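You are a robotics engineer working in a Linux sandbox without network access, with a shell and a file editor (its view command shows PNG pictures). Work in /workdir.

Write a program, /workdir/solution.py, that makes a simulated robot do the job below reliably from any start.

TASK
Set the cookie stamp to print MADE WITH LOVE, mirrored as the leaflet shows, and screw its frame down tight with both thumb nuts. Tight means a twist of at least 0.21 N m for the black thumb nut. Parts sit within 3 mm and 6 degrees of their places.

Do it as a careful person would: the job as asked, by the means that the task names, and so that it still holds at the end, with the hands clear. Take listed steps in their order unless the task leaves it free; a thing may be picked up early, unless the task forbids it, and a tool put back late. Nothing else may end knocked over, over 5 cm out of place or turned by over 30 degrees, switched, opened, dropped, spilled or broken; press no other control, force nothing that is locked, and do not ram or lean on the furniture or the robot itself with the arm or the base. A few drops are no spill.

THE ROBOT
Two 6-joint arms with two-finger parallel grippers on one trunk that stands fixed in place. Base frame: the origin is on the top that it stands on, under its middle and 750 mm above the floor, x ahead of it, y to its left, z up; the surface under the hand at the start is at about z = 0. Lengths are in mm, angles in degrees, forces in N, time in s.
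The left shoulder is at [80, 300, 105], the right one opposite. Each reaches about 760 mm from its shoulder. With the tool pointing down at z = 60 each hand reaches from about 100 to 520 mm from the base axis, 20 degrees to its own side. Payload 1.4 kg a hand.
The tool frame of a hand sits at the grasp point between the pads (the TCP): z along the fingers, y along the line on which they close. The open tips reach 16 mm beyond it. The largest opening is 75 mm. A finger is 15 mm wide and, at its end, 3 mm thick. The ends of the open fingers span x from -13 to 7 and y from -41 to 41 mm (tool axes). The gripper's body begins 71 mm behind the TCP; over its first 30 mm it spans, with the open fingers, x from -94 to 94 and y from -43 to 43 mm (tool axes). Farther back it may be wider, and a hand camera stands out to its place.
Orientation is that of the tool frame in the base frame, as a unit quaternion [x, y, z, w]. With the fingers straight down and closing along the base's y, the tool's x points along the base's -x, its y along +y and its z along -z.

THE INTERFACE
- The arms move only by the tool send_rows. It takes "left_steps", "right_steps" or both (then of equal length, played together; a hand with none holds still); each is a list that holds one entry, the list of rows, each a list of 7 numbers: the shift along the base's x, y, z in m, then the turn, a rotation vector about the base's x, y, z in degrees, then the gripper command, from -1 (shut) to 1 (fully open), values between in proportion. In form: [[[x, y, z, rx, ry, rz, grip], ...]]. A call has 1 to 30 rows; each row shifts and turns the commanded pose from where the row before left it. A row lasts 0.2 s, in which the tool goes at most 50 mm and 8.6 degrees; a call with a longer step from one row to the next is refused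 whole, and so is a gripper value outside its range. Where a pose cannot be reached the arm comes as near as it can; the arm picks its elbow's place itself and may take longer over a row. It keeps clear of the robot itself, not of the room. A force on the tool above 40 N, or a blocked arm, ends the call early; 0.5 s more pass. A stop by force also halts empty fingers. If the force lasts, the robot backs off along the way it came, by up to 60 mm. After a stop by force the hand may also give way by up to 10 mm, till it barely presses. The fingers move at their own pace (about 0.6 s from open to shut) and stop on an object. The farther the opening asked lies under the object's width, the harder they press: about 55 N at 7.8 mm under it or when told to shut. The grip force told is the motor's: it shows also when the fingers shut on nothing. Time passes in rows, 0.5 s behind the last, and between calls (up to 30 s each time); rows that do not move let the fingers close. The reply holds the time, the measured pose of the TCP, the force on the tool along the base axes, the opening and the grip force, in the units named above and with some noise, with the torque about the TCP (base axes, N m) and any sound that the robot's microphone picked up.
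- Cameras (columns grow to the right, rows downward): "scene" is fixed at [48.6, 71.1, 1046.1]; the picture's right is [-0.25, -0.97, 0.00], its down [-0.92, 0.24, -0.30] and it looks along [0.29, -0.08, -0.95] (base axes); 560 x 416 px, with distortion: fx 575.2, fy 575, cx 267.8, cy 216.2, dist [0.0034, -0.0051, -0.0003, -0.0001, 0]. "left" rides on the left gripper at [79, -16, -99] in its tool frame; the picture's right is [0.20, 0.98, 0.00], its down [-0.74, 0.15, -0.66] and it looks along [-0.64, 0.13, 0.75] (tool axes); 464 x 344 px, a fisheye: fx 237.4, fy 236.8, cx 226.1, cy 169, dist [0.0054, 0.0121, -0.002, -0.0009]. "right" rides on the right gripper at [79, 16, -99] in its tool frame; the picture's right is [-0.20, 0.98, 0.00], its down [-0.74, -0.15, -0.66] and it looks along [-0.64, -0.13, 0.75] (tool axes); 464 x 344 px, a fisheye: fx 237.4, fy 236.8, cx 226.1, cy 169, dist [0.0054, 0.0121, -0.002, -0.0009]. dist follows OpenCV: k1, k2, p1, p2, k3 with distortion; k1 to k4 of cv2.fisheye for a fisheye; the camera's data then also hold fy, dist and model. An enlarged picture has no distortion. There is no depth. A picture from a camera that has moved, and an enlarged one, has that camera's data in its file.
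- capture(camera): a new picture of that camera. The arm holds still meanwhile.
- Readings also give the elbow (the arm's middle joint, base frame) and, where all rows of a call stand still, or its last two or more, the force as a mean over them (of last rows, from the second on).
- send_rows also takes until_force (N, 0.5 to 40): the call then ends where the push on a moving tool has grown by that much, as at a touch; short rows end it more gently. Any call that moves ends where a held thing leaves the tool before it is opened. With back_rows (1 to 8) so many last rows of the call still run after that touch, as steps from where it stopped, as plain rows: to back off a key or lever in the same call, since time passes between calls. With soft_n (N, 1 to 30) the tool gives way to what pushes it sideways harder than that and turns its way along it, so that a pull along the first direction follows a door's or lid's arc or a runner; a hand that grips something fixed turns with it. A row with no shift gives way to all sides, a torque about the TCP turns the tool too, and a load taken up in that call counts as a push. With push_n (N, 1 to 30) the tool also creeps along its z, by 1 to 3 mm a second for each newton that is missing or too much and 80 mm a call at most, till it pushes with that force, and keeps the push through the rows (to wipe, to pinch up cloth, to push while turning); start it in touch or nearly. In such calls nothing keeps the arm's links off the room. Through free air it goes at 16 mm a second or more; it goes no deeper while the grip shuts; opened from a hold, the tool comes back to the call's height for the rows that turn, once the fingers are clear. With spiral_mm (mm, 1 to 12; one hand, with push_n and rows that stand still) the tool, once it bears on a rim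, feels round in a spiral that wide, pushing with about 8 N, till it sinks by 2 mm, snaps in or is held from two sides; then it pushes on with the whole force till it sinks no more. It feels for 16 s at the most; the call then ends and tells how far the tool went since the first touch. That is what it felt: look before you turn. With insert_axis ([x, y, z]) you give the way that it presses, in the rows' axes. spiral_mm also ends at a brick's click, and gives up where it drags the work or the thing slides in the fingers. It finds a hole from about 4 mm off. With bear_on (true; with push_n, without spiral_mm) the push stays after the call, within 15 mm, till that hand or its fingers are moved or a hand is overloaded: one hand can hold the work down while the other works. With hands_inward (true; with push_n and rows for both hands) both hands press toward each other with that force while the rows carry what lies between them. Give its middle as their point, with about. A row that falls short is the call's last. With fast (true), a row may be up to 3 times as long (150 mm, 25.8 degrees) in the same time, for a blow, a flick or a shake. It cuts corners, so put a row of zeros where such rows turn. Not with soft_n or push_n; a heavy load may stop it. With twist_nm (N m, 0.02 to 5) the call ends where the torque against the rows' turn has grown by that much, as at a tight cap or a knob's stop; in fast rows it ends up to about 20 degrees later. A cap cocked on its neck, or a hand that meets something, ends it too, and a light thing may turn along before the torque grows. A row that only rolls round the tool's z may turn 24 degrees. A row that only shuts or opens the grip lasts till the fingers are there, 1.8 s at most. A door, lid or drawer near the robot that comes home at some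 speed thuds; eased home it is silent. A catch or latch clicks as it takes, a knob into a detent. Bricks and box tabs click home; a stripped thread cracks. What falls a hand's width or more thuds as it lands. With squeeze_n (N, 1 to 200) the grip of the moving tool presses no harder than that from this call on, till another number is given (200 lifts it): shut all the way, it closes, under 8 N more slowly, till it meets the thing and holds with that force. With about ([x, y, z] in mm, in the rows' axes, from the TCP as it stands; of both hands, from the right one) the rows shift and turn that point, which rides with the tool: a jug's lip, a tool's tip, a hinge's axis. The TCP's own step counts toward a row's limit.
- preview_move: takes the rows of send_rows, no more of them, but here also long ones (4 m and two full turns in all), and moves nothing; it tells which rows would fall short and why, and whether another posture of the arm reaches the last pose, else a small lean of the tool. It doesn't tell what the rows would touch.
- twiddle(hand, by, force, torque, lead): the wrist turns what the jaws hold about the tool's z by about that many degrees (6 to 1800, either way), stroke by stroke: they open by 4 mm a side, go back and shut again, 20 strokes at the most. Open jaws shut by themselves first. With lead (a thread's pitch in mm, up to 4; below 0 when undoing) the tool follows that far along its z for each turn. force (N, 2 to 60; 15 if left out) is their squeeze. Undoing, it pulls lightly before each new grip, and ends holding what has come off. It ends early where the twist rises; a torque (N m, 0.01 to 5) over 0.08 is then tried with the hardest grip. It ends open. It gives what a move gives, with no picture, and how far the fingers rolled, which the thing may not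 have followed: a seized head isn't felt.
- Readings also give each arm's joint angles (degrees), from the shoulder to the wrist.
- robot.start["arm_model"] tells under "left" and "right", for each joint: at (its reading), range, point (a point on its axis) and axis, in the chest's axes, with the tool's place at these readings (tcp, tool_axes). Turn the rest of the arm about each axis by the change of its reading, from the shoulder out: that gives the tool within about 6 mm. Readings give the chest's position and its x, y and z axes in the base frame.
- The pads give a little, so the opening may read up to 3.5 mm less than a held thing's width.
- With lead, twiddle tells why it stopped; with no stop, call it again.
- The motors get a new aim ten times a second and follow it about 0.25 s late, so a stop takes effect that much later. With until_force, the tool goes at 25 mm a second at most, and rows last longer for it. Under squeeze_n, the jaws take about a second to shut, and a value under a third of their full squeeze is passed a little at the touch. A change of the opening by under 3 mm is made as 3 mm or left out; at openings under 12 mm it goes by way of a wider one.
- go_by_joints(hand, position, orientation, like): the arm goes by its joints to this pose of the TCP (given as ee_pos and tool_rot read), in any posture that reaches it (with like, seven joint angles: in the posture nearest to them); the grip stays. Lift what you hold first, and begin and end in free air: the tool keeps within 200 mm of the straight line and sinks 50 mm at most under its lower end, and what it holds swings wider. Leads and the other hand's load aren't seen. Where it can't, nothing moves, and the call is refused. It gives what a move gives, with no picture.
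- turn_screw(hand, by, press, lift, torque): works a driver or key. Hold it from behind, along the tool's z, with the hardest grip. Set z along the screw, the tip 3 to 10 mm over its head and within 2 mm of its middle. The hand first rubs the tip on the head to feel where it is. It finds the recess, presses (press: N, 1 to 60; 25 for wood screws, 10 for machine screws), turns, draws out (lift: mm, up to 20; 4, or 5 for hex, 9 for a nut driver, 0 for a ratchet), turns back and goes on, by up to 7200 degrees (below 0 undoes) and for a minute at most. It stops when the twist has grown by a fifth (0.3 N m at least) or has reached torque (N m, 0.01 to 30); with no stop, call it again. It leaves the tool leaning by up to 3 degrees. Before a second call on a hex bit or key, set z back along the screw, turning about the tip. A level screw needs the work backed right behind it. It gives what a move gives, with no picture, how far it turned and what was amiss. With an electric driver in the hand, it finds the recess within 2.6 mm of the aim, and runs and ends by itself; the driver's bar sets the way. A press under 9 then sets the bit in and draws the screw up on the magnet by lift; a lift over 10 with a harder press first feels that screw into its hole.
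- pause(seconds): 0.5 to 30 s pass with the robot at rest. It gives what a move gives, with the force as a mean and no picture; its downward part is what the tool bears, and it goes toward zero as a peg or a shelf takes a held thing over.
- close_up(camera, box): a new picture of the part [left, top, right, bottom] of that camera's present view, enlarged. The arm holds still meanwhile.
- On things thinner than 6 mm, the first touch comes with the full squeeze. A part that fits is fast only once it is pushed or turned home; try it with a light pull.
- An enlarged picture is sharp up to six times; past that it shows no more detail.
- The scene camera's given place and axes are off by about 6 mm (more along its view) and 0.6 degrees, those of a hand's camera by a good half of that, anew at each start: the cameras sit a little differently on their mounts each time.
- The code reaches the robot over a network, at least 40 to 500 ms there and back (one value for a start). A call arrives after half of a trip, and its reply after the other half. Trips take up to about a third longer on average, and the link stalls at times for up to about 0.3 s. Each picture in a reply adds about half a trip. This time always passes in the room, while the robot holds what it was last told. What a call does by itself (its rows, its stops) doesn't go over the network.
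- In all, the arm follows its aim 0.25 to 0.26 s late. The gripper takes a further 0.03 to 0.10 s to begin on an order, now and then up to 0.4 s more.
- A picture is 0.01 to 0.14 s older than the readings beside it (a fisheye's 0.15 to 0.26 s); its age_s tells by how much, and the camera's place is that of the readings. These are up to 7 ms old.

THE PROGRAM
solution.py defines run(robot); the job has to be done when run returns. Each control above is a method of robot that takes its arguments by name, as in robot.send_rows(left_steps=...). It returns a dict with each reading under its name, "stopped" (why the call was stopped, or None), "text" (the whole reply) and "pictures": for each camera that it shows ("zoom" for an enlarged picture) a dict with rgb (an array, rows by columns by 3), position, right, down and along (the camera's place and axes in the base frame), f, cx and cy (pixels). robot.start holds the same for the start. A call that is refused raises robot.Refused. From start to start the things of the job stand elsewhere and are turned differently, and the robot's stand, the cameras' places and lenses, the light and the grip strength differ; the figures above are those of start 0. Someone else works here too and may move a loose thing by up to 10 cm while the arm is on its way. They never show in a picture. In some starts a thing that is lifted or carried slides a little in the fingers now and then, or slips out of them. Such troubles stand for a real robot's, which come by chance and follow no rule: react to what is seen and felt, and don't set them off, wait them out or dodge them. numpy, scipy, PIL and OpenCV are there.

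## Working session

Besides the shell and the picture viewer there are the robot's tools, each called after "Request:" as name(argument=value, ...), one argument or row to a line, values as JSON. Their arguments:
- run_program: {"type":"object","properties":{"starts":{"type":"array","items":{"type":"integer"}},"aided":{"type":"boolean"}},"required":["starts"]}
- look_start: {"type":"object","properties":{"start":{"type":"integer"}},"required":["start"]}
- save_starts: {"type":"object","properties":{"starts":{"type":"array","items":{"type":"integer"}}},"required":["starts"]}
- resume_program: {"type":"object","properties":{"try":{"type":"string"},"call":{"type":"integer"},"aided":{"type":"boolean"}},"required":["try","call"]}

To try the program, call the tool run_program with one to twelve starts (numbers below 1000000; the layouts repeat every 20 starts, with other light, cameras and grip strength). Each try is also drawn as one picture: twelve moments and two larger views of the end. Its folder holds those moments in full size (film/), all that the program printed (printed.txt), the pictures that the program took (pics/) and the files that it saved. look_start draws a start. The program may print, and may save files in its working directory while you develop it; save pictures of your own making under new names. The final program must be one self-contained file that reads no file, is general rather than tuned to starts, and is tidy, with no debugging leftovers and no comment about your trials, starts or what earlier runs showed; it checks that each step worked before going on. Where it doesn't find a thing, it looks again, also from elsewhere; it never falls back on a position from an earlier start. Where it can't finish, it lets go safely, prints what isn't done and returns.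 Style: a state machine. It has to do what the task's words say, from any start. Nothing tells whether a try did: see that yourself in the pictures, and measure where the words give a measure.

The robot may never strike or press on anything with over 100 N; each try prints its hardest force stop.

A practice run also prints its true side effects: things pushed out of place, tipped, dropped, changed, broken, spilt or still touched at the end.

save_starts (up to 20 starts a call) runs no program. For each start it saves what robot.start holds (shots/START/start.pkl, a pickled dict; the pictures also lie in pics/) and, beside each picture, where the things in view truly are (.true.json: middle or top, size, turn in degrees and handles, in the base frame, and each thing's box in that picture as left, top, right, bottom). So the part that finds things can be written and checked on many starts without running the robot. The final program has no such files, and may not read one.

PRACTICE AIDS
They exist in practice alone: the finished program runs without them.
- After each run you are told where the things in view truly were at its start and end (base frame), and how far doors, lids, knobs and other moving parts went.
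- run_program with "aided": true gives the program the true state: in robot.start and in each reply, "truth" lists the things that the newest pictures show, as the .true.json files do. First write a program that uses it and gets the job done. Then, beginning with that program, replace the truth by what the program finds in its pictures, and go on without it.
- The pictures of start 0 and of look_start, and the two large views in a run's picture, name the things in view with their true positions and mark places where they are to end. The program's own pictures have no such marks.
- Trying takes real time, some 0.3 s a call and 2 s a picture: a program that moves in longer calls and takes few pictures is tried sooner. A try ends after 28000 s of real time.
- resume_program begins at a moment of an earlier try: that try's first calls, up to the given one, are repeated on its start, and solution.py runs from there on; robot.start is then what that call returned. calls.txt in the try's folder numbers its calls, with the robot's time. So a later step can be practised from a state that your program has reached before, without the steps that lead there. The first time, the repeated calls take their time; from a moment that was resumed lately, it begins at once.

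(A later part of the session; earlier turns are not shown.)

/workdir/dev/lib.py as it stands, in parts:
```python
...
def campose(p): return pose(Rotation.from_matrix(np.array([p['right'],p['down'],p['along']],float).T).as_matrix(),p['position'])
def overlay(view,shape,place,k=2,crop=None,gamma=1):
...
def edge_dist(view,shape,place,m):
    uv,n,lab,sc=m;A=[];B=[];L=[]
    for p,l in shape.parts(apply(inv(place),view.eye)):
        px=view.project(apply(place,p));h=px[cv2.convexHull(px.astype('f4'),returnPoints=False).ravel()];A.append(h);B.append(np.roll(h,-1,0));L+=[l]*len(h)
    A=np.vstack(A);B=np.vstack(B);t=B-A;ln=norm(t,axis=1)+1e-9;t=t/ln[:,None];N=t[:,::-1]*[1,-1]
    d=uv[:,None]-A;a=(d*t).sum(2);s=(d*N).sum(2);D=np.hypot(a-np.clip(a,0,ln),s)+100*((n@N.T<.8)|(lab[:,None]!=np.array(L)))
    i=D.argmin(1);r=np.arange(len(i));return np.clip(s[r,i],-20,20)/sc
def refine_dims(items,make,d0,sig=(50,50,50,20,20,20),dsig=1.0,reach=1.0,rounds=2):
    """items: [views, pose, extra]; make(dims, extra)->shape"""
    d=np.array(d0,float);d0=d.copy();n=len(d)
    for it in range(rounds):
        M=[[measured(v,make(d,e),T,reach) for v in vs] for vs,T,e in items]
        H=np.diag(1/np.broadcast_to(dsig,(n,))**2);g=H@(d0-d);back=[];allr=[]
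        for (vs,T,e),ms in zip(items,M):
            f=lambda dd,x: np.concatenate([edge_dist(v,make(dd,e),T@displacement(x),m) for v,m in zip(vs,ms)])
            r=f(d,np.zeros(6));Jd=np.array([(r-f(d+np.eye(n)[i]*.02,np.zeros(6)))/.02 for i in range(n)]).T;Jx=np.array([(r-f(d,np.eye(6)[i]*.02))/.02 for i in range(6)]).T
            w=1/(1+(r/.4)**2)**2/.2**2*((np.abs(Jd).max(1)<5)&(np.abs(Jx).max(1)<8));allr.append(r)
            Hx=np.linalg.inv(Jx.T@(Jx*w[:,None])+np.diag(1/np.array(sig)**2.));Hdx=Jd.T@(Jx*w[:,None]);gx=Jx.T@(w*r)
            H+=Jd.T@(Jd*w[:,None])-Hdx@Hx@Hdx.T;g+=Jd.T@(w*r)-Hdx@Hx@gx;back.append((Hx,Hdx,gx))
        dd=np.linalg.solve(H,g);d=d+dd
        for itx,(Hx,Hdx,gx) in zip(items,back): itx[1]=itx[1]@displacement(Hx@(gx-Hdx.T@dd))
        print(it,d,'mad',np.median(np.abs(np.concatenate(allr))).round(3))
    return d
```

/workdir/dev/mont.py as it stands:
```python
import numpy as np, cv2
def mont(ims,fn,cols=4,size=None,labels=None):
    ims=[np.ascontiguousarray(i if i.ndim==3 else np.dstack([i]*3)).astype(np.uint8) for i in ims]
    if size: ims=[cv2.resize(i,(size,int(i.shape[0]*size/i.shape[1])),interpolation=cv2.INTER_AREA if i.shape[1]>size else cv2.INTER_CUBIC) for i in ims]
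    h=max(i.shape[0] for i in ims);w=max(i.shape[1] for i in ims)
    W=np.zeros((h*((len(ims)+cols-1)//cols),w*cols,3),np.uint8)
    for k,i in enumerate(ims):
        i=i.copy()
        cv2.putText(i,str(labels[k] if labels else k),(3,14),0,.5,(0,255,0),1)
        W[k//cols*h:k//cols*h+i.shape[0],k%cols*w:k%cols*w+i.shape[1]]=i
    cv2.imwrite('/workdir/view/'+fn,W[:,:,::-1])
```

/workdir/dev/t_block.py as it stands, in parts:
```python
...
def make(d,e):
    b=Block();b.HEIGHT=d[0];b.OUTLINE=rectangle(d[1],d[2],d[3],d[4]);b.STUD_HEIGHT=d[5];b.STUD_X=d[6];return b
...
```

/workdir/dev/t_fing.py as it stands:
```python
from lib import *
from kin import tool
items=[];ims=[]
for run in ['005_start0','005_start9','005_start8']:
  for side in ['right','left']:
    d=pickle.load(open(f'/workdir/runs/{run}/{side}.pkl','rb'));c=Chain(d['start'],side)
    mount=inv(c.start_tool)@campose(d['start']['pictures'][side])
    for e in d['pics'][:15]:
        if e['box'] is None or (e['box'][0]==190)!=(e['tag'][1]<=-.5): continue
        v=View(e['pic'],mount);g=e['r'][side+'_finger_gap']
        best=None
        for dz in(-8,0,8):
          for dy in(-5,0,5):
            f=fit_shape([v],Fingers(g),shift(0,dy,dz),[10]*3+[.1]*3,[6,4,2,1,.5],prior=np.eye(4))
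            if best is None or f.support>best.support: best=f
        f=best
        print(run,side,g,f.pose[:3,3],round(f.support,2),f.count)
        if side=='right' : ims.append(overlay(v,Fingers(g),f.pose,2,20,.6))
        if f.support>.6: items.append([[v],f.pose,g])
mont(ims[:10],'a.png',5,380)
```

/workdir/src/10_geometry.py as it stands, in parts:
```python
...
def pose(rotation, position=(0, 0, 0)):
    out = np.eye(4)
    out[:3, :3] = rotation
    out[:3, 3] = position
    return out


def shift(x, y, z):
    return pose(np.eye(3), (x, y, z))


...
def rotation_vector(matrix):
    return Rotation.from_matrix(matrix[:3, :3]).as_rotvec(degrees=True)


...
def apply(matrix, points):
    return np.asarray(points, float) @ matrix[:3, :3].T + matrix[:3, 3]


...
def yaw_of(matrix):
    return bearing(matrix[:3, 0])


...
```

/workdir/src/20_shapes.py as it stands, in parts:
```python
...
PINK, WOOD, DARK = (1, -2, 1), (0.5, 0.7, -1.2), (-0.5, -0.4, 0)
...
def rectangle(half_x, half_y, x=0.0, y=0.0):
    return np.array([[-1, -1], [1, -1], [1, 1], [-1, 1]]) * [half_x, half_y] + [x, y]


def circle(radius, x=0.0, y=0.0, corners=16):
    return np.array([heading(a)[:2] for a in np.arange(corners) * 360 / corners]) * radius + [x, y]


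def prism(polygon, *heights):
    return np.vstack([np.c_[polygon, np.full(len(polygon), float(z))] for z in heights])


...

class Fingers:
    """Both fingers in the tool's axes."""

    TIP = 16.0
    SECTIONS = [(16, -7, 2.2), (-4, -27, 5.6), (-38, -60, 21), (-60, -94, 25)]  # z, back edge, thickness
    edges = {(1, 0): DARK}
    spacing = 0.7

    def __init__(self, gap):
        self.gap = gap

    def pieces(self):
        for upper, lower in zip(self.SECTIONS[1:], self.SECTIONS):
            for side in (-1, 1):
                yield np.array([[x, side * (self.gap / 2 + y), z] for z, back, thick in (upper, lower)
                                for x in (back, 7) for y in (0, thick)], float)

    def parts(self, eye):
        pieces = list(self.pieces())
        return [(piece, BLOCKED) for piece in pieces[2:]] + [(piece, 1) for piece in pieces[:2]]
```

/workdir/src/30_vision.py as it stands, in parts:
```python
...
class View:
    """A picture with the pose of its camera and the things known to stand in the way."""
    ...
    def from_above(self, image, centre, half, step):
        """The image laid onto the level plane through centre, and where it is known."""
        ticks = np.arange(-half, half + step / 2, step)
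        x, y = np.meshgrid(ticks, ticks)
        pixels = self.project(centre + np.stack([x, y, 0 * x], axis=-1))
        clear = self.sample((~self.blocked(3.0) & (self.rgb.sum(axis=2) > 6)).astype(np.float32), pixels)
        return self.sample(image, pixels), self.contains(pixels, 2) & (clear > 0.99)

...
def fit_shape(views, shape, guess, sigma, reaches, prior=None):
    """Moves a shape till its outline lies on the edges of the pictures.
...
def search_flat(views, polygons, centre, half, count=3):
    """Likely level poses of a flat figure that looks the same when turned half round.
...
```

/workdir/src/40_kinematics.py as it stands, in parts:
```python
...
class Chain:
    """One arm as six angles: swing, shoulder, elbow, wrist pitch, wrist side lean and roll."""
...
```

View /workdir/view/a.png

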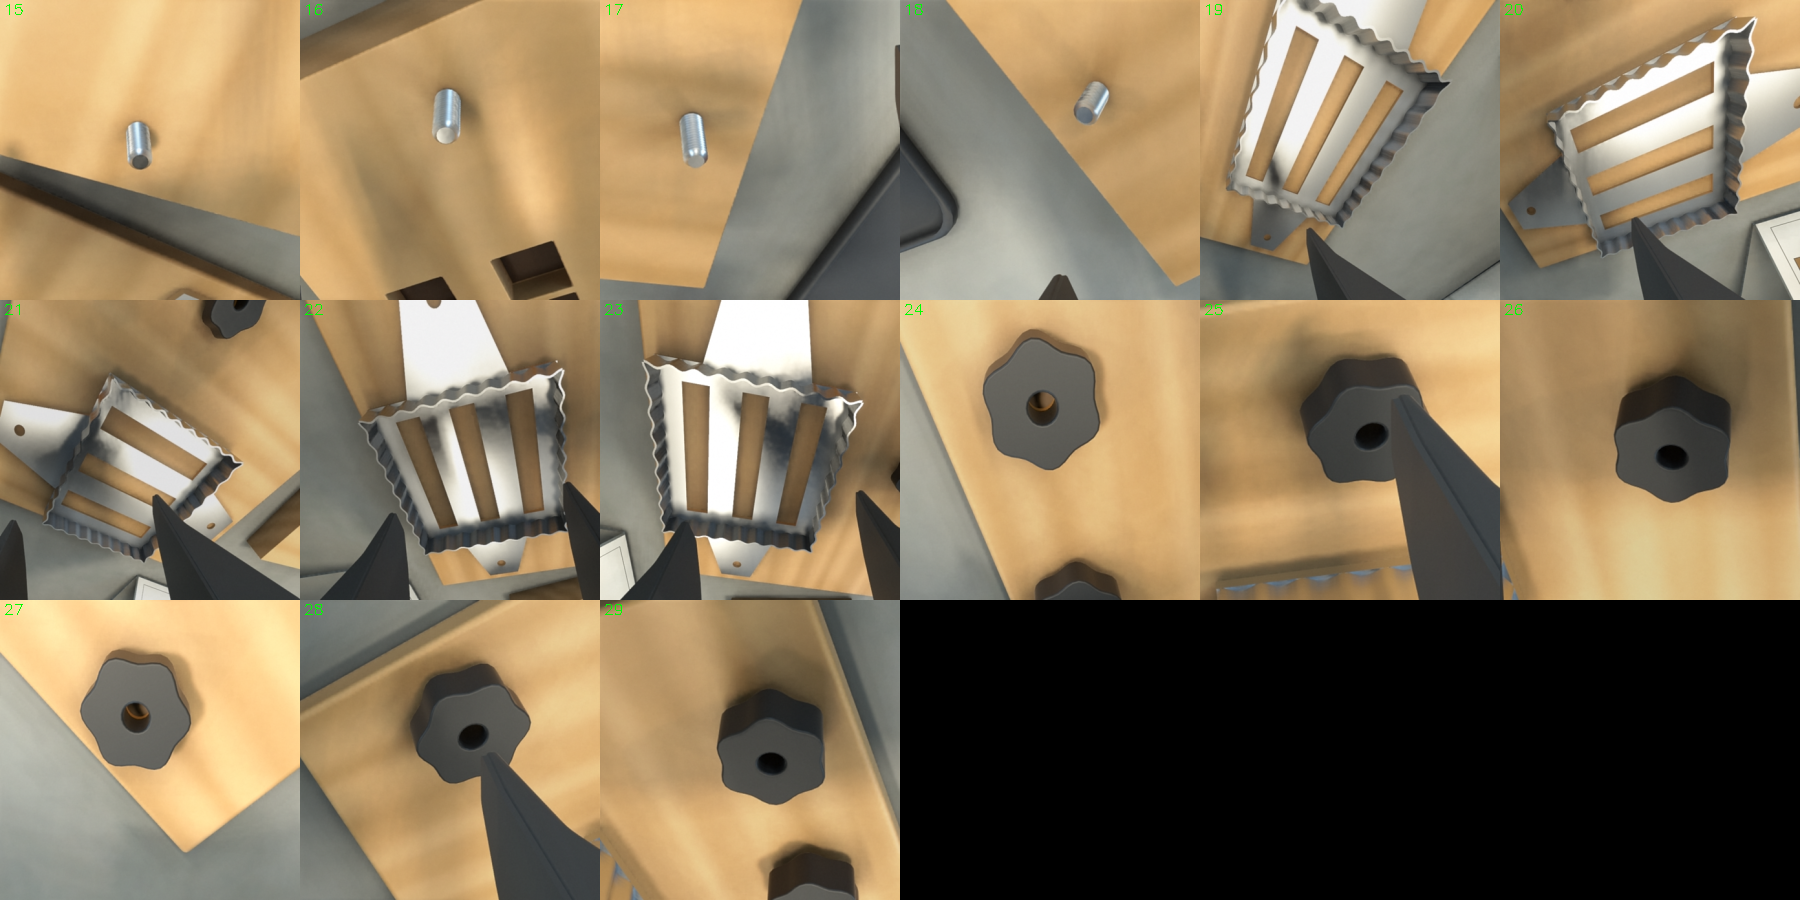

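View /workdir/start0/pics/000_scene.png

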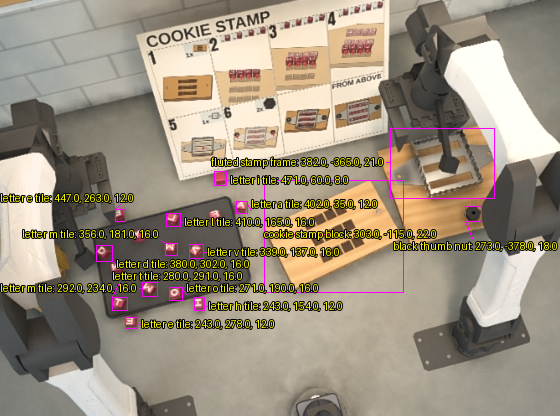

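```bash
cd /workdir/dev && cat > v1.py <<'E'
from lib import *
ims=[]
for run,side in [('005_start0','right'),('005_start9','right')]:
  d=pickle.load(open(f'/workdir/runs/{run}/{side}.pkl','rb'))
  for i in (1,4,8,11,14):
    ims.append(np.clip(255*(d['pics'][i]['pic']['rgb']/255.)**.6,0,255))
mont(ims,'a.png',5,390)
E
python v1.py; python t_fing.py 2>&1 | tail -40; python v1.py
```

```text
005_start0 right 75.0 [ 9.2   1.78 -8.49] 0.7 186
005_start0 right 38.0 [ 9.29  1.79 -8.36] 0.66 186
005_start0 right 26.0 [ 9.69  1.91 -9.07] 0.7 190
005_start0 right 19.0 [ 9.84  2.17 -7.9 ] 0.5 147
005_start0 right 0.0 [-6.15 -1.04 17.72] 0.94 65
005_start0 left 75.0 [-1.68 -0.75 -5.42] 0.69 186
005_start0 left 38.0 [-1.46 -0.65 -5.11] 0.68 186
005_start0 left 26.0 [-0.69 -0.84 -6.35] 0.74 168
005_start0 left 19.0 [-0.04 -1.12 -6.14] 0.55 139
005_start0 left 0.0 [-12.56   1.53  10.58] 0.92 65
005_start9 right 75.0 [ 1.14  3.4  -4.43] 0.7 186
005_start9 right 38.0 [ 1.22  3.34 -4.23] 0.68 186
005_start9 right 26.0 [ 1.63  3.44 -4.78] 0.71 201
005_start9 right 19.0 [ 1.81  3.7  -3.5 ] 0.47 145
005_start9 right 0.0 [-14.67   0.73  20.8 ] 0.92 65
005_start9 left 75.0 [ 4.9   0.31 -4.99] 0.67 186
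005_start9 left 38.0 [ 4.96  0.55 -4.92] 0.67 186
005_start9 left 26.0 [ 6.01  0.17 -6.37] 0.69 163
005_start9 left 19.0 [ 7.3  -0.25 -8.33] 0.63 145
005_start9 left 0.0 [-9.31  3.86 18.97] 0.95 65
005_start8 right 75.0 [ 1.73  0.47 -5.22] 0.72 186
005_start8 right 38.0 [ 1.89  0.43 -4.7 ] 0.74 186
005_start8 right 26.0 [ 2.69  0.64 -6.35] 0.75 167
005_start8 right 19.0 [ 3.89  0.56 -4.29] 0.63 145
005_start8 right 0.0 [-10.28  -1.98  13.34] 0.92 65
005_start8 left 75.0 [-8.31 -3.38 18.38] 0.52 186
005_start8 left 38.0 [ 3.47 -0.05 -0.97] 0.61 186
005_start8 left 26.0 [ 3.63 -0.45 -3.71] 0.67 165
005_start8 left 19.0 [ 6.41 -1.29 -9.04] 0.57 143
005_start8 left 0.0 [-0.2   0.25 -0.19] 0.66 64
```

View /workdir/view/a.png

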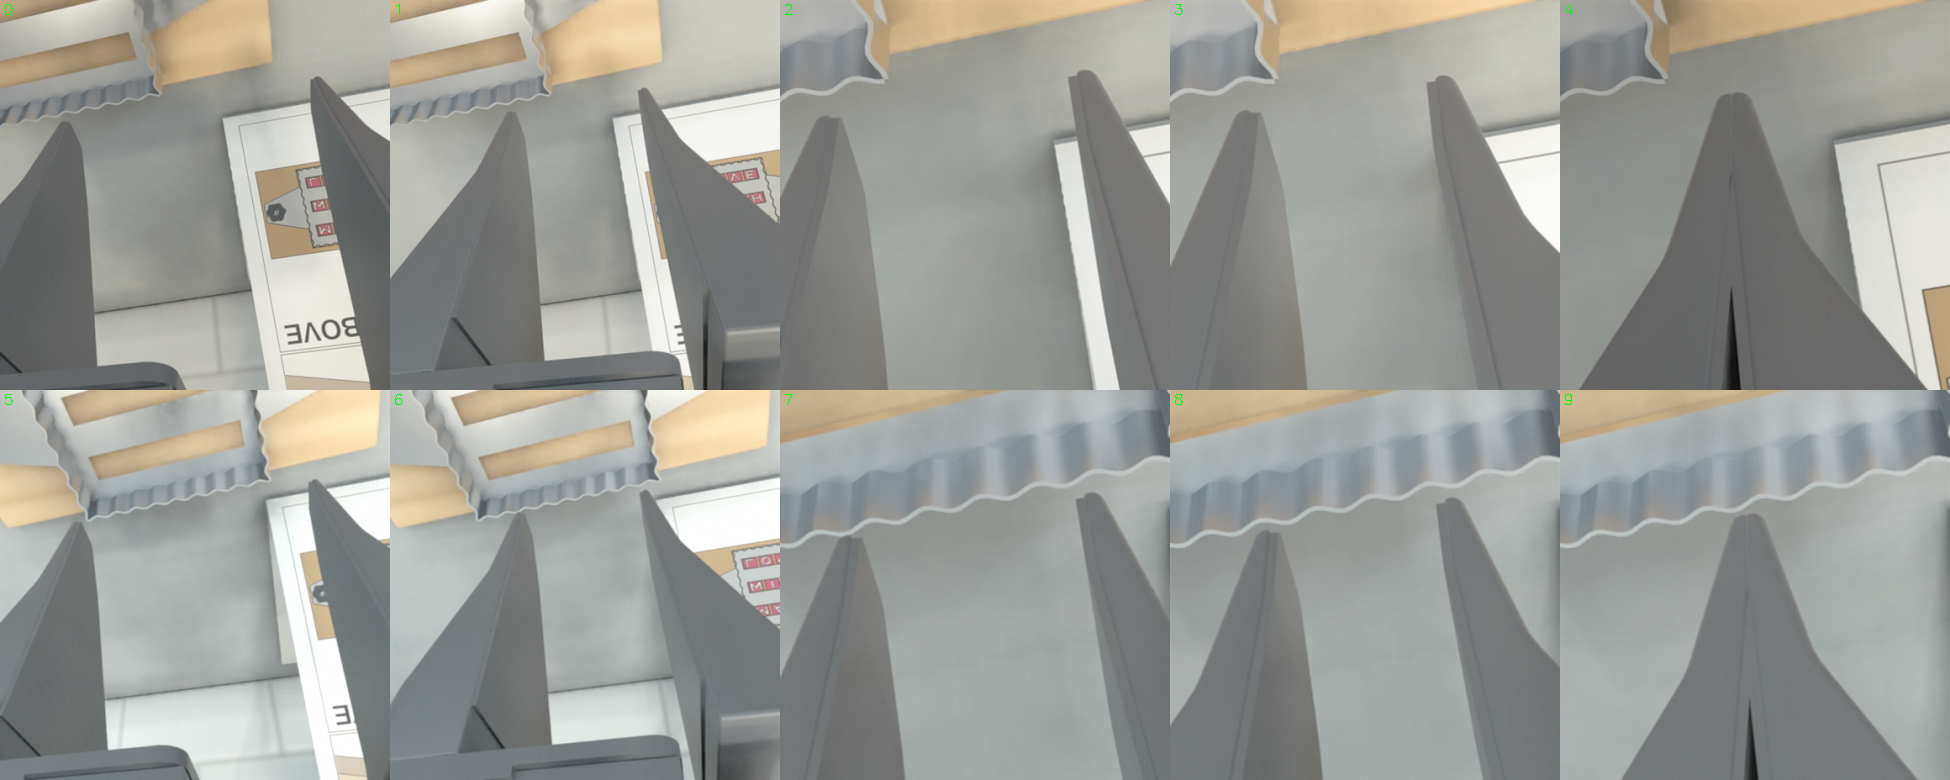

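```bash
cd /workdir/dev && python - <<'E'
s=open('lib.py').read()
s=s.replace("make(d,e),T,reach)","make(d,getattr(v,'extra',e)),T,reach)").replace("edge_dist(v,make(dd,e),","edge_dist(v,make(dd,getattr(v,'extra',e)),")
open('lib.py','w').write(s)
E
cat > t_fing.py <<'E'
from lib import *
class F:
    edges={(1,0):DARK};spacing=.7
    def __init__(s,d,gap): s.d=d;s.gap=gap
    def parts(s,eye):
        g0,t0,t1,z1,b0,b1,t2,tz=s.d
        S=[(16,b0,t0),(z1,b1,t1),(-25,b1-(z1+25),t2),(-38,-60,23),(-60,-94,27)]
        P=[np.array([[x,side*(s.gap/2+g0+y),z] for z,back,th in (u,l) for x in (back,7) for y in (0,th)],float) for u,l in zip(S[1:],S) for side in(-1,1)]
        return [(p,BLOCKED) for p in P[4:]]+[(p,1) for p in P[:4]]
items=[];ims=[]
d0=[0,2.8,5.6,-4,-7,-27,15,0]
for run in ['005_start0','005_start9','005_start8']:
  for side in ['right','left']:
    d=pickle.load(open(f'/workdir/runs/{run}/{side}.pkl','rb'));c=Chain(d['start'],side)
    mount=inv(c.start_tool)@campose(d['start']['pictures'][side])
    vs=[]
    for i in (1,4,7,8,11):
        e=d['pics'][i];v=View(e['pic'],mount);v.extra=e['r'][side+'_finger_gap'];vs.append(v)
    if run=='005_start8' and side=='left': continue
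    best=None
    for dz in(-8,0,8):
      for dy in(-5,0,5):
        f=fit_shape([vs[0]],Fingers(75),shift(0,dy,dz),[10]*3+[.1]*3,[6,4,2,1,.5],prior=np.eye(4))
        if best is None or f.support>best.support: best=f
    items.append([vs,best.pose,None]);print([v.extra for v in vs])
d=refine_dims(items,F,d0,sig=(50,50,50,.3,.3,.3),dsig=[1,1,1,3,3,3,3,1],reach=1.2,rounds=6)
for vs,T,_ in items: print(T[:3,3],rotation_vector(T))
vs,T,_=items[0]
mont([overlay(v,F(d,v.extra),T,3,20,.6) for v in vs[:1]+vs[3:]],'a.png',3,640)
E
python t_fing.py
```

```text
[75.0, 38.0, 26.0, 26.0, 19.0]
[75.0, 38.0, 26.0, 26.0, 19.0]
[75.0, 38.0, 26.0, 26.0, 19.0]
[75.0, 38.0, 26.0, 26.0, 19.0]
[75.0, 38.0, 26.0, 26.0, 19.0]
0 [  0.08   2.77   6.3   -5.47  -5.44 -23.52  13.81   0.  ] mad 0.255
1 [  0.1    2.78   6.51  -6.35  -5.14 -23.04  12.9    0.  ] mad 0.122
2 [  0.12   2.78   6.56  -6.82  -5.15 -23.04  12.62   0.  ] mad 0.093
3 [  0.13   2.8    6.58  -7.35  -5.16 -23.53  12.31   0.  ] mad 0.09
4 [  0.14   2.81   6.62  -7.82  -5.23 -23.89  12.2    0.  ] mad 0.089
5 [  0.15   2.81   6.67  -8.31  -5.28 -24.31  12.08   0.  ] mad 0.09
[ 7.84  1.84 -5.43] [ 0.38 -1.44  0.42]
[-2.98 -0.55 -2.61] [-0.36 -1.77  0.17]
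[-0.25  3.34 -1.4 ] [ 0.24 -1.59  0.03]
[ 3.66  0.58 -2.03] [-0.65 -1.27  0.23]
[ 0.36  0.35 -2.29] [ 0.38 -1.75  0.01]
```

View /workdir/view/a.png

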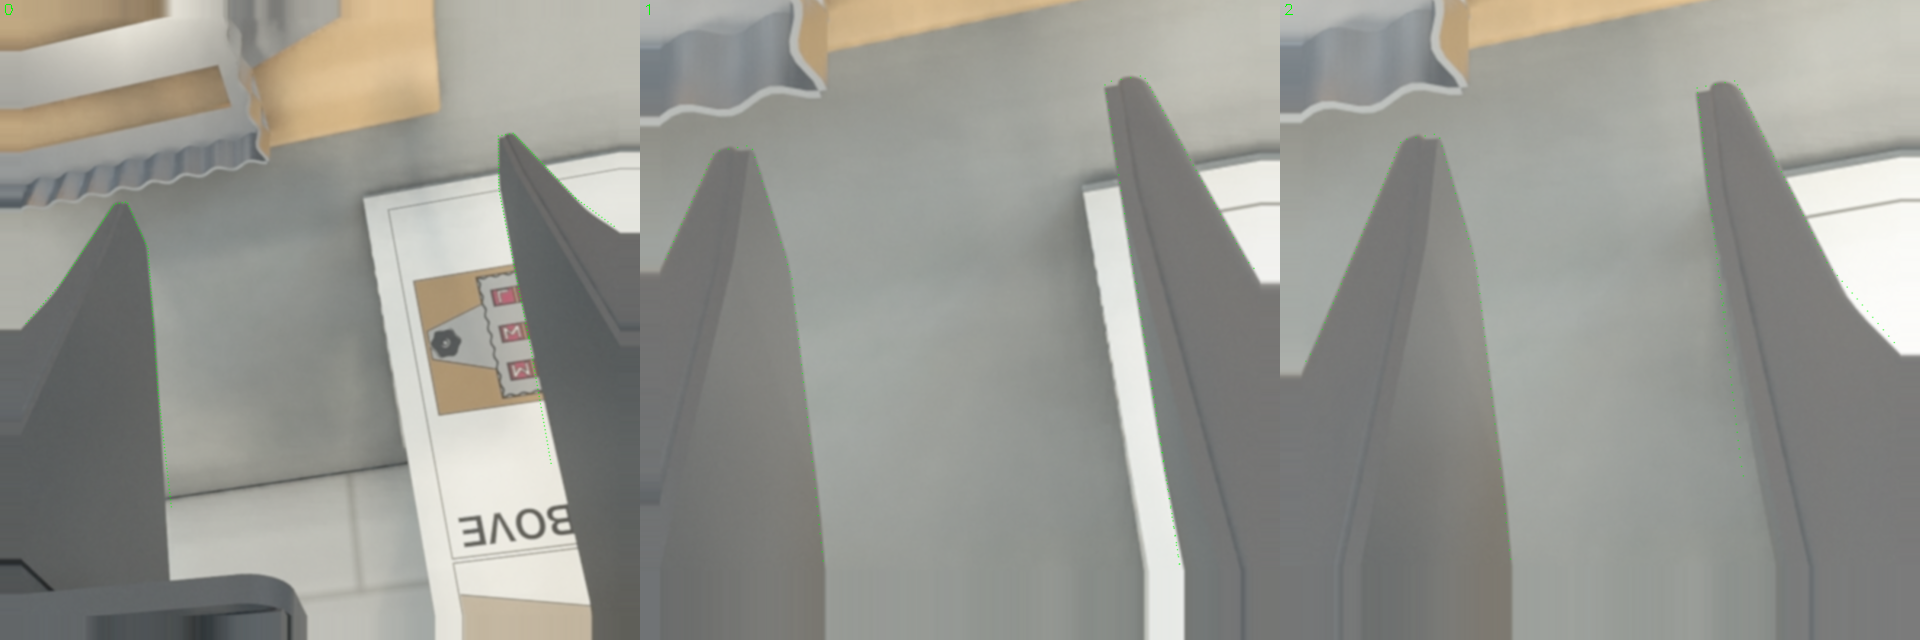

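```bash
cd /workdir/dev && python - <<'E'
s=open('t_fing.py').read()
a=s.index("        g0,t0");b=s.index("items=[]")
s=s[:a]+'''        g0,t0,t1,b0,b1,f1,g1=s.d
        S=[(16,b0,t0,7,g0),(-8,b1,t1,f1,g1),(-38,-60,23,7,0),(-60,-94,27,7,0)]
        P=[np.array([[x,side*(s.gap/2+g+y),z] for z,back,th,fr,g in (u,l) for x in (back,fr) for y in (0,th)],float) for u,l in zip(S[1:],S) for side in(-1,1)]
        return [(p,BLOCKED) for p in P[2:]]+[(p,1) for p in P[:2]]
'''+s[b:]
s=s.replace("d0=[0,2.8,5.6,-4,-7,-27,15,0]","d0=[0,2.8,6.6,-5.3,-24,7,0]").replace("sig=(50,50,50,.3,.3,.3),dsig=[1,1,1,3,3,3,3,1]","sig=(50,50,50,.001,.001,.001),dsig=[1,1,1,3,3,1,1]").replace("[10]*3+[.1]*3","[10]*3+[.001]*3")
open('t_fing.py','w').write(s)
E
python t_fing.py
```

```text
[75.0, 38.0, 26.0, 26.0, 19.0]
[75.0, 38.0, 26.0, 26.0, 19.0]
[75.0, 38.0, 26.0, 26.0, 19.0]
[75.0, 38.0, 26.0, 26.0, 19.0]
[75.0, 38.0, 26.0, 26.0, 19.0]
0 [ -0.05   2.87   7.02  -5.04 -25.18   6.64   0.22] mad 0.244
1 [ -0.06   2.89   7.01  -4.66 -25.57   6.67   0.3 ] mad 0.073
2 [ -0.06   2.89   6.99  -4.54 -25.69   6.69   0.31] mad 0.062
3 [ -0.06   2.89   6.99  -4.51 -25.77   6.67   0.32] mad 0.06
4 [ -0.06   2.89   6.99  -4.48 -25.76   6.68   0.31] mad 0.061
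5 [ -0.06   2.89   7.    -4.47 -25.75   6.68   0.31] mad 0.06
[ 7.97  1.77 -6.29] [-0. -0.  0.]
[-2.97 -0.52 -3.37] [-0. -0.  0.]
[-0.18  3.33 -2.23] [-0. -0.  0.]
[ 3.68  0.61 -2.85] [-0.  0.  0.]
[ 0.42  0.31 -3.13] [-0. -0. -0.]
```

```bash
cd /workdir/dev && sed -i "s/v.extra=e\['r'\]\[side+'_finger_gap'\]/v.extra=37.5*(e['tag'][1]+1)/" t_fing.py && python t_fing.py | tail -7; grep -h -o "finger_gap[^,]*" -r ../runs/005_start0/*.txt | sort | uniq -c | head; python - <<'E'
import pickle
d=pickle.load(open('/workdir/runs/005_start0/right.pkl','rb'))
print(d['log'][3][1]['text'])
print([l[1]['right_finger_gap'] for l in d['log']])
print(d['pics'][1]['pic'].keys())
E
```

```text
4 [  0.05   2.8    7.1   -4.6  -24.53   6.89   0.14] mad 0.14
5 [  0.05   2.79   7.12  -4.58 -24.55   6.88   0.14] mad 0.139
[ 7.86  1.74 -6.02] [-0. -0.  0.]
[-3.09 -0.54 -3.12] [-0. -0.  0.]
[-0.3   3.31 -1.93] [-0. -0.  0.]
[ 3.61  0.59 -2.66] [-0.  0.  0.]
[ 0.32  0.32 -2.9 ] [ 0. -0. -0.]
time: 50.0
left_ee_pos: [450.0, 59.9, 63.7]
left_tool_rot: [0.756, 0.655, 0.003, 0.015]
left_wrist_force: [0.3, -0.5, 1.1]
left_mean force: [1.26, -0.69, 1.26]
left_ft_torque: [-0.05, 0.07, -0.01]
left_finger_gap: 75.0
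left_grasp_force: 0.0
left_joint angles: [36.4, 49.0, 0.0, 48.7, 80.6, 90.0, -61.8]
left_elbow: [235.9, 170.0, 277.9]
right_ee_pos: [398.4, -293.6, 125.6]
right_tool_rot: [0.003, 1.0, 0.006, -0.003]
right_wrist_force: [-0.7, 0.0, -0.5]
right_mean force: [-0.02, 0.03, 0.07]
right_ft_torque: [0.03, -0.02, -0.01]
right_finger_gap: 19.0
right_grasp_force: 0.1
right_joint angles: [0.6, 25.3, 0.0, 73.5, 81.6, 89.3, 0.9]
right_elbow: [193.0, -299.0, 344.1]
right joints allow a turn about the tool's z of: [120.0, -120.0]
chest position: [0.1, -0.1, 105.0]
chest axes: [[1.0, 0.0, 0.0], [0.0, 1.0, 0.0], [0.0, 0.0, 1.0]]
[75.0, 38.0, 26.0, 19.0, 0.0, 75.0, 75.0, 75.0, 75.0, 75.0, 75.0, 75.0, 75.0, 75.0, 75.0, 75.0, 75.0, 75.0, 75.0, 75.0, 75.0, 75.0, 75.0, 75.0, 75.0, 75.0, 75.0, 75.0, 75.0, 75.0, 75.0, 75.0, 75.0, 75.0, 75.0, 75.0, 75.0, 75.0, 75.0, 75.0, 75.0, 75.0, 75.0, 75.0, 75.0, 75.0, 75.0, 75.0, 75.0, 75.0, 75.0, 75.0, 75.0, 75.0, 75.0]
dict_keys(['position', 'right', 'down', 'along', 'f', 'cx', 'cy', 'age_s', 'rgb'])
```

```bash
cd /workdir/dev && python - <<'E'
s=open('../src/20_shapes.py').read()
a=s.index("class Fingers")
s=s[:a]+'''class Fingers:
    """Both fingers in the tool's axes."""

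    TIP = 16.0
    # z, back edge, front edge, inner face and outer face (both from half the gap)
    SECTIONS = [(16, -4.5, 7, -0.06, 2.83), (-8, -25.75, 6.7, 0.3, 7.3), (-38, -60, 7, 0, 23), (-60, -94, 7, 0, 27)]
    edges = {(1, 0): DARK}
    spacing = 0.7

    def __init__(self, gap):
        self.pieces = [np.array([[x, side * (gap / 2 + y), z] for z, *sizes in pair
                                 for x in sizes[:2] for y in sizes[2:]], float)
                       for pair in zip(self.SECTIONS, self.SECTIONS[1:]) for side in (-1, 1)]

    def parts(self, eye):
        return [(piece, BLOCKED) for piece in self.pieces[2:]] + [(piece, 1) for piece in self.pieces[:2]]
'''
open('../src/20_shapes.py','w').write(s)
E
cat > v1.py <<'E'
from lib import *
ims=[]
for run,idx in [('005_start0',(20,21,23)),('005_start9',(19,20,21)),('005_start8',(19,20,21))]:
  d=pickle.load(open(f'/workdir/runs/{run}/right.pkl','rb'))
  print([e['tag'] for e in d['pics'][15:]])
  for i in idx: ims.append(d['pics'][i]['pic']['rgb'])
  print([t for t in d['pics'][20]['truth'] if 'frame' in t['name']])
mont(ims,'a.png',3,620)
E
python v1.py
```

```text
['stud', 'stud', 'stud', 'stud', 'fluted stamp frame', 'fluted stamp frame', 'fluted stamp frame', 'fluted stamp frame', 'fluted stamp frame', 'black thumb nut', 'black thumb nut', 'black thumb nut', 'black thumb nut', 'black thumb nut', 'black thumb nut']
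[{'name': 'fluted stamp frame', 'centre': [382.0, -365.0, 21.0], 'size': [212.0, 112.0, 21.0], 'yaw': -90.0, 'tilt': 0, 'foot_top_z': [10.0, 31.0]}]
['stud', 'stud', 'stud', 'stud', 'fluted stamp frame', 'fluted stamp frame', 'fluted stamp frame', 'fluted stamp frame', 'fluted stamp frame', 'black thumb nut', 'black thumb nut', 'black thumb nut', 'black thumb nut', 'black thumb nut', 'black thumb nut']
[{'name': 'fluted stamp frame', 'centre': [389.0, -313.0, 21.0], 'size': [212.0, 112.0, 21.0], 'yaw': -88.0, 'tilt': 0, 'foot_top_z': [10.0, 31.0]}]
['stud', 'stud', 'fluted stamp frame', 'fluted stamp frame', 'fluted stamp frame', 'fluted stamp frame', 'fluted stamp frame', 'black thumb nut', 'black thumb nut', 'black thumb nut', 'black thumb nut', 'black thumb nut', 'black thumb nut']
[{'name': 'fluted stamp frame', 'centre': [428.0, -285.0, 21.0], 'size': [212.0, 112.0, 21.0], 'yaw': -96.0, 'tilt': 0, 'foot_top_z': [10.0, 31.0]}]
```

View /workdir/view/a.png

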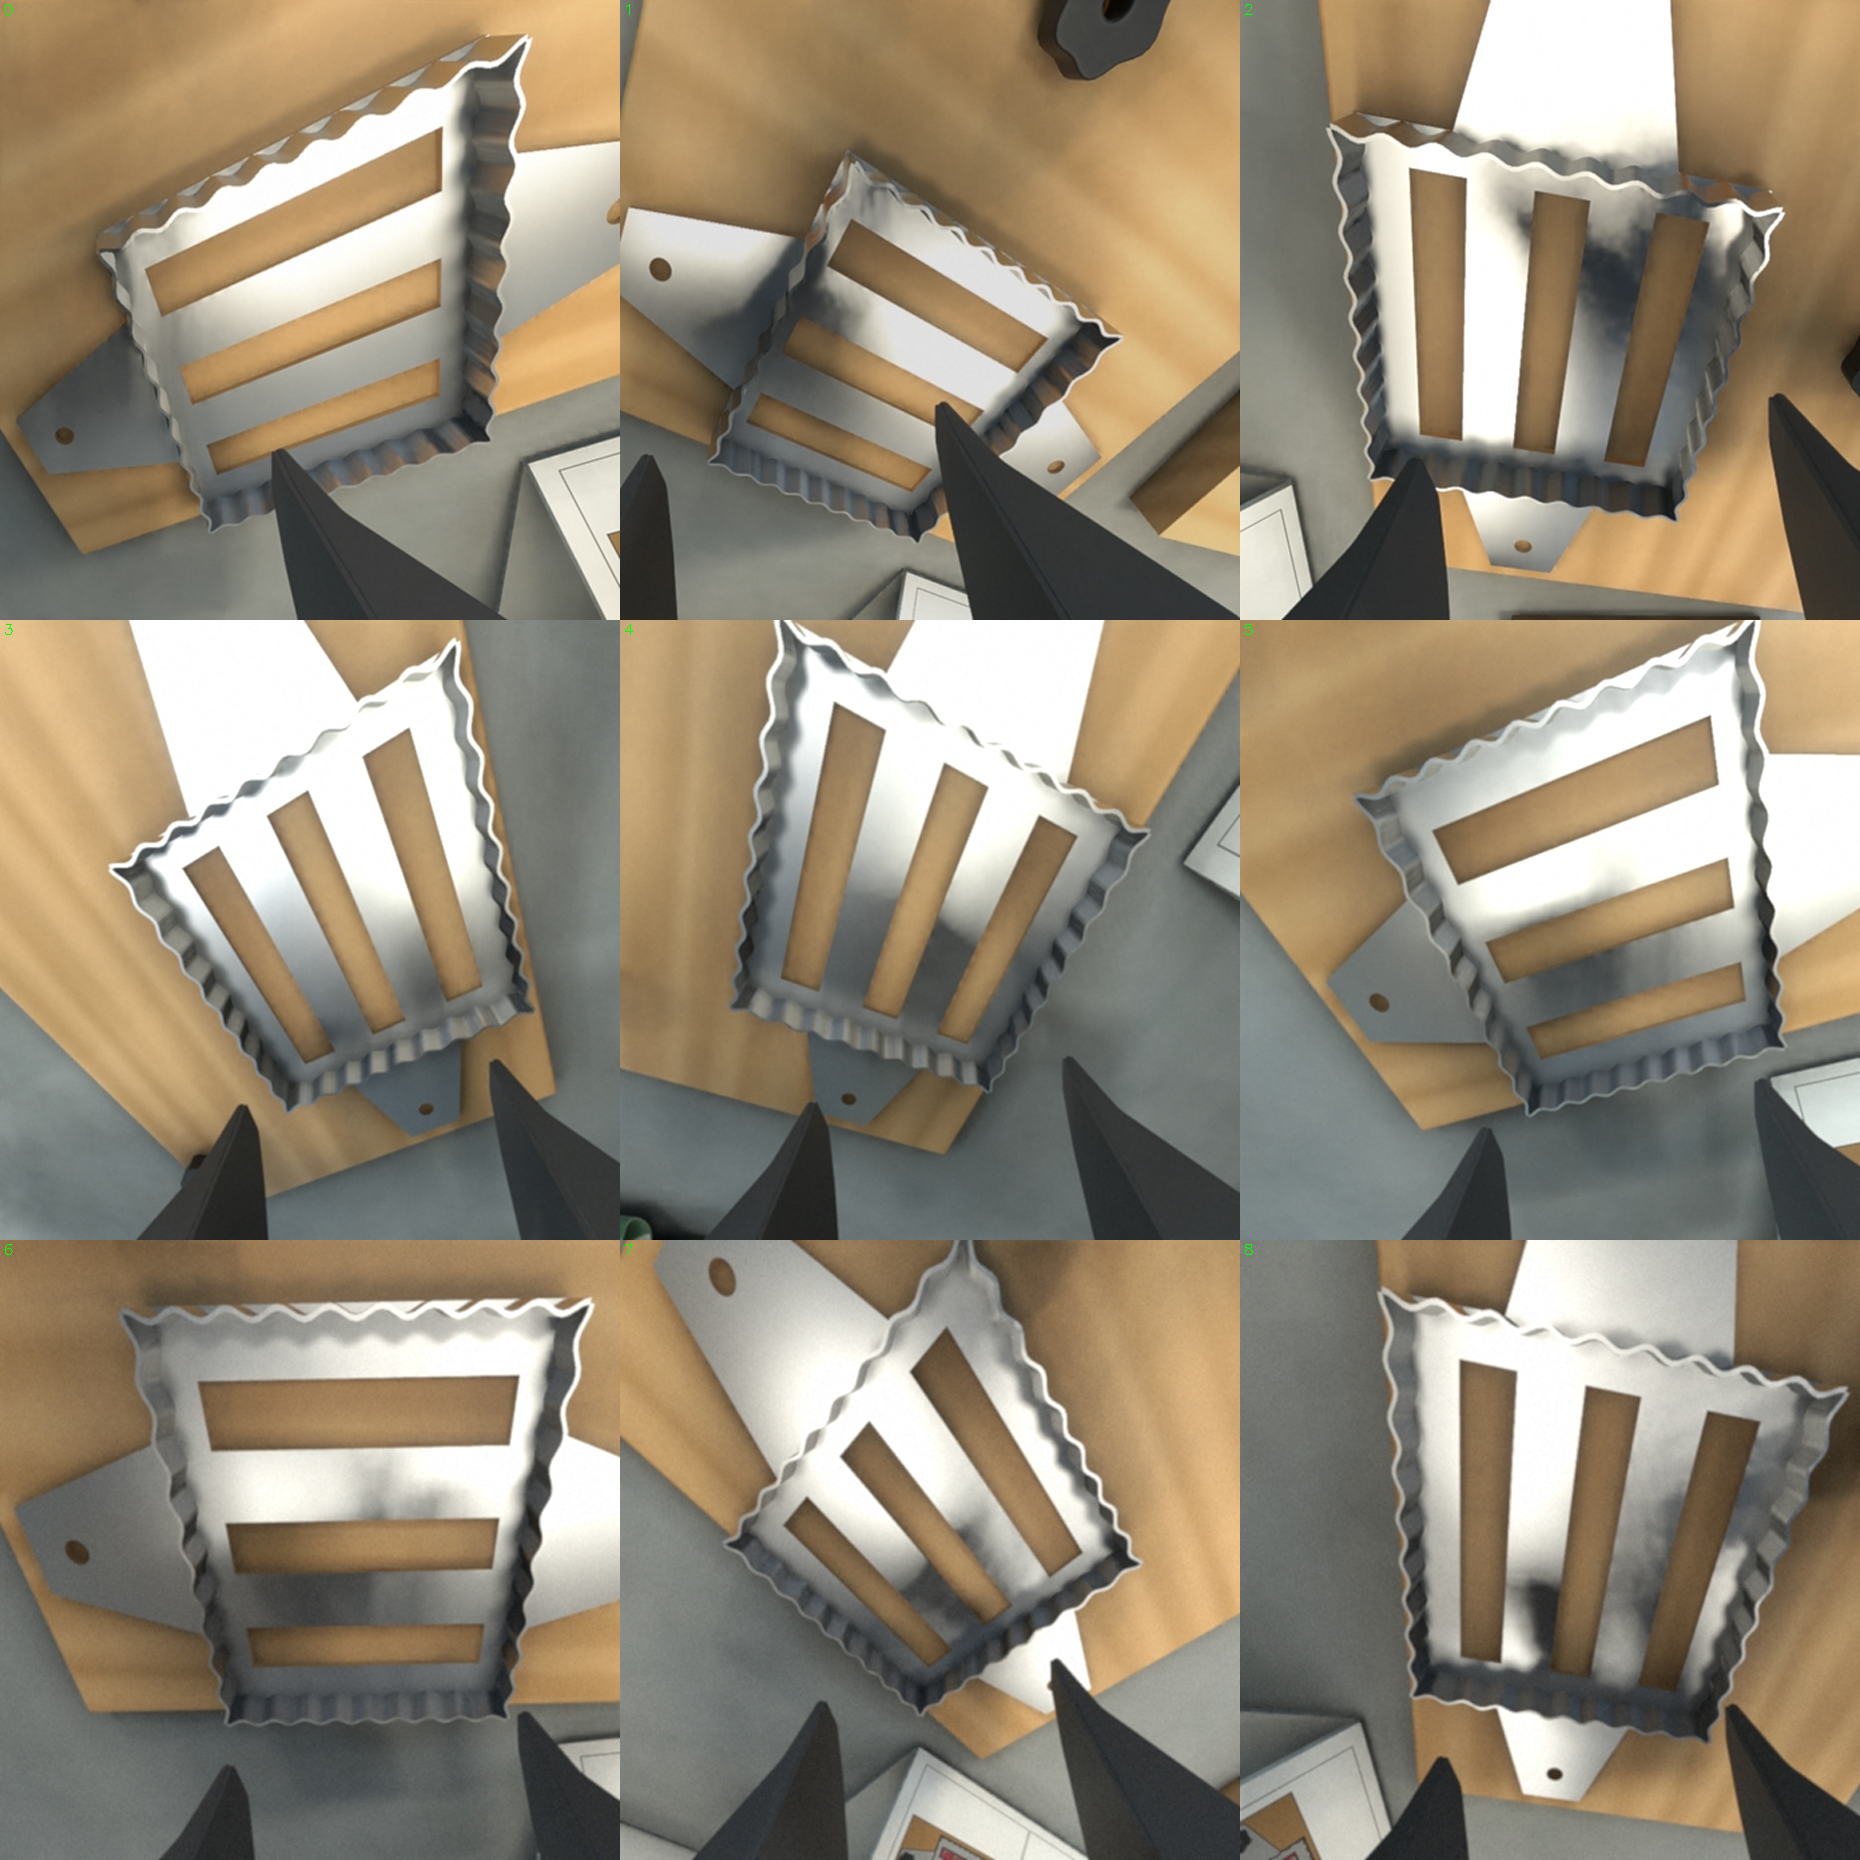

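```bash
cd /workdir/dev && cat > t_frame.py <<'E'
from lib import *
class Fr:
    edges={(3,1):WOOD,(2,0):NOT_WOOD,(4,2):WOOD};spacing=1.5
    def __init__(s,d,e=None): s.d=d
    def parts(s,eye):
        sx,sy,ex,e0,e1,hr=s.d
        P=[(prism(np.array([[k*50,-e0],[k*50,e0],[k*ex,e1],[k*ex,-e1]]),0),2) for k in(-1,1)]
        P+=[(prism(rectangle(54,54),0),1)]+[(prism(rectangle(sx,sy,0,y),0),3) for y in(-34,0,34)]
        P+=[(prism(circle(hr,x,0,24),0),4) for x in(-92,92)]
        P+=[(prism(rectangle(2.5,57,k*54,0),0,20),BLOCKED) for k in(-1,1)]+[(prism(rectangle(57,2.5,0,k*54),0,20),BLOCKED) for k in(-1,1)]
        return P
d0=[42,7.5,106,30,14,3.5]
FIG=[rectangle(42,7.5,0,y) for y in(-34,0,34)]
if __name__=='__main__':
  items=[];ims=[]
  for run in ['005_start0','005_start9','005_start8']:
    d=pickle.load(open(f'/workdir/runs/{run}/right.pkl','rb'));c=Chain(d['start'],'right')
    mount=inv(c.start_tool)@campose(d['start']['pictures']['right'])
    for e in d['pics'][15:]:
        if 'frame' not in e['tag']: continue
        C=campose(e['pic']);v=View(e['pic'],C,[apply(C@inv(mount),p) for p in Fingers(75).pieces])
        t=[t for t in e['truth'] if 'frame' in t['name']][0]
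        t0=time.time();G=search_flat([v],FIG,np.r_[t['centre'][:2],11.],100);t1=time.time()
        fs=[fit_shape([v],Fr(d0),g,[20,20,20,4,4,4],[5,4,2,1,.6]) for g in G];f=max(fs,key=lambda f:f.support)
        print(run,[round(f.support,2) for f in fs],f.pose[:3,3],yaw_of(f.pose),round(t1-t0,2))
        if f.support>.4: items.append([[v],f.pose,None])
  d=refine_dims(items,Fr,d0,dsig=3,reach=2.5,rounds=3);d=refine_dims(items,Fr,d,dsig=3,reach=1,rounds=2)
  mont([overlay(v[0],Fr(d),T,2) for v,T,_ in items[:6]],'a.png',3,640)
  pickle.dump((items,d),open('/workdir/data/frame.pkl','wb')) if 0 else None
  # rim from above
  acc=[]
  for z in (18,19,20,21):
    a=0;n=0
    for (v,),T,_ in items:
        w=View.__new__(View);w.__dict__.update(v.__dict__);w.camera=inv(T)@v.camera;w.blockers=[apply(inv(T),b) for b in v.blockers]
        im,ok=w.from_above(w.rgb,np.array([0,0,z]),62,.15);a=a+im*ok[...,None];n=n+ok[...,None]
    acc.append(a/np.maximum(n,1))
  mont(acc,'b.png',2)
E
python t_frame.py
```

```text
005_start0 [0.99, 0.98, 0.98] [ 374.8  -352.89   17.39] -90.27612993331863 0.21
005_start0 [0.96, 0.06, 0.1] [ 369.07 -357.89   18.74] -89.61418987700996 0.2
005_start0 [0.91, 0.12, 0.91] [ 370.1  -368.19   18.3 ] -89.79593547689527 0.2
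005_start0 [0.9, 0.06, 0.52] [ 375.57 -374.48   17.37] -89.92825230803625 0.2
005_start0 [0.92, 0.92, 0.11] [ 378.59 -375.2    16.02] -89.94641519088555 0.2
005_start9 [0.96, 0.61, 0.62] [ 389.64 -308.18   13.14] -88.07138809591792 0.2
005_start9 [0.96, 0.96, 0.58] [ 387.52 -305.64   14.76] -87.69642846555641 0.2
005_start9 [0.96, 0.96, 0.04] [ 384.68 -307.68   16.35] -87.50481329355878 0.2
005_start9 [0.92, 0.92, 0.11] [ 384.07 -312.2    14.27] -87.49078119448026 0.21
005_start9 [0.91, 0.91, 0.55] [ 384.31 -315.37   12.09] -87.5542946979765 0.21
005_start8 [0.94, 0.56, 0.56] [ 428.37 -286.47   11.97] -99.83073126724784 0.21
005_start8 [0.93, 0.94, 0.93] [ 426.61 -281.32   14.48] -99.5364790858511 0.2
005_start8 [0.95, 0.1, 0.95] [ 421.83 -282.4    17.37] -99.30571075558265 0.2
005_start8 [0.95, 0.08, 0.95] [ 419.51 -287.45   16.6 ] -99.42154986161353 0.2
005_start8 [0.92, 0.1, 0.92] [ 419.19 -292.88   13.74] -99.6149708092549 0.21
0 [ 42.47   7.54 106.05  30.95  13.33   3.43] mad 0.135
1 [ 42.56   7.56 106.1   31.16  13.19   3.4 ] mad 0.095
2 [ 42.58   7.56 106.11  31.22  13.15   3.39] mad 0.086
0 [ 42.59   7.57 106.13  31.25  13.14   3.39] mad 0.086
1 [ 42.59   7.57 106.13  31.26  13.14   3.38] mad 0.086
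```

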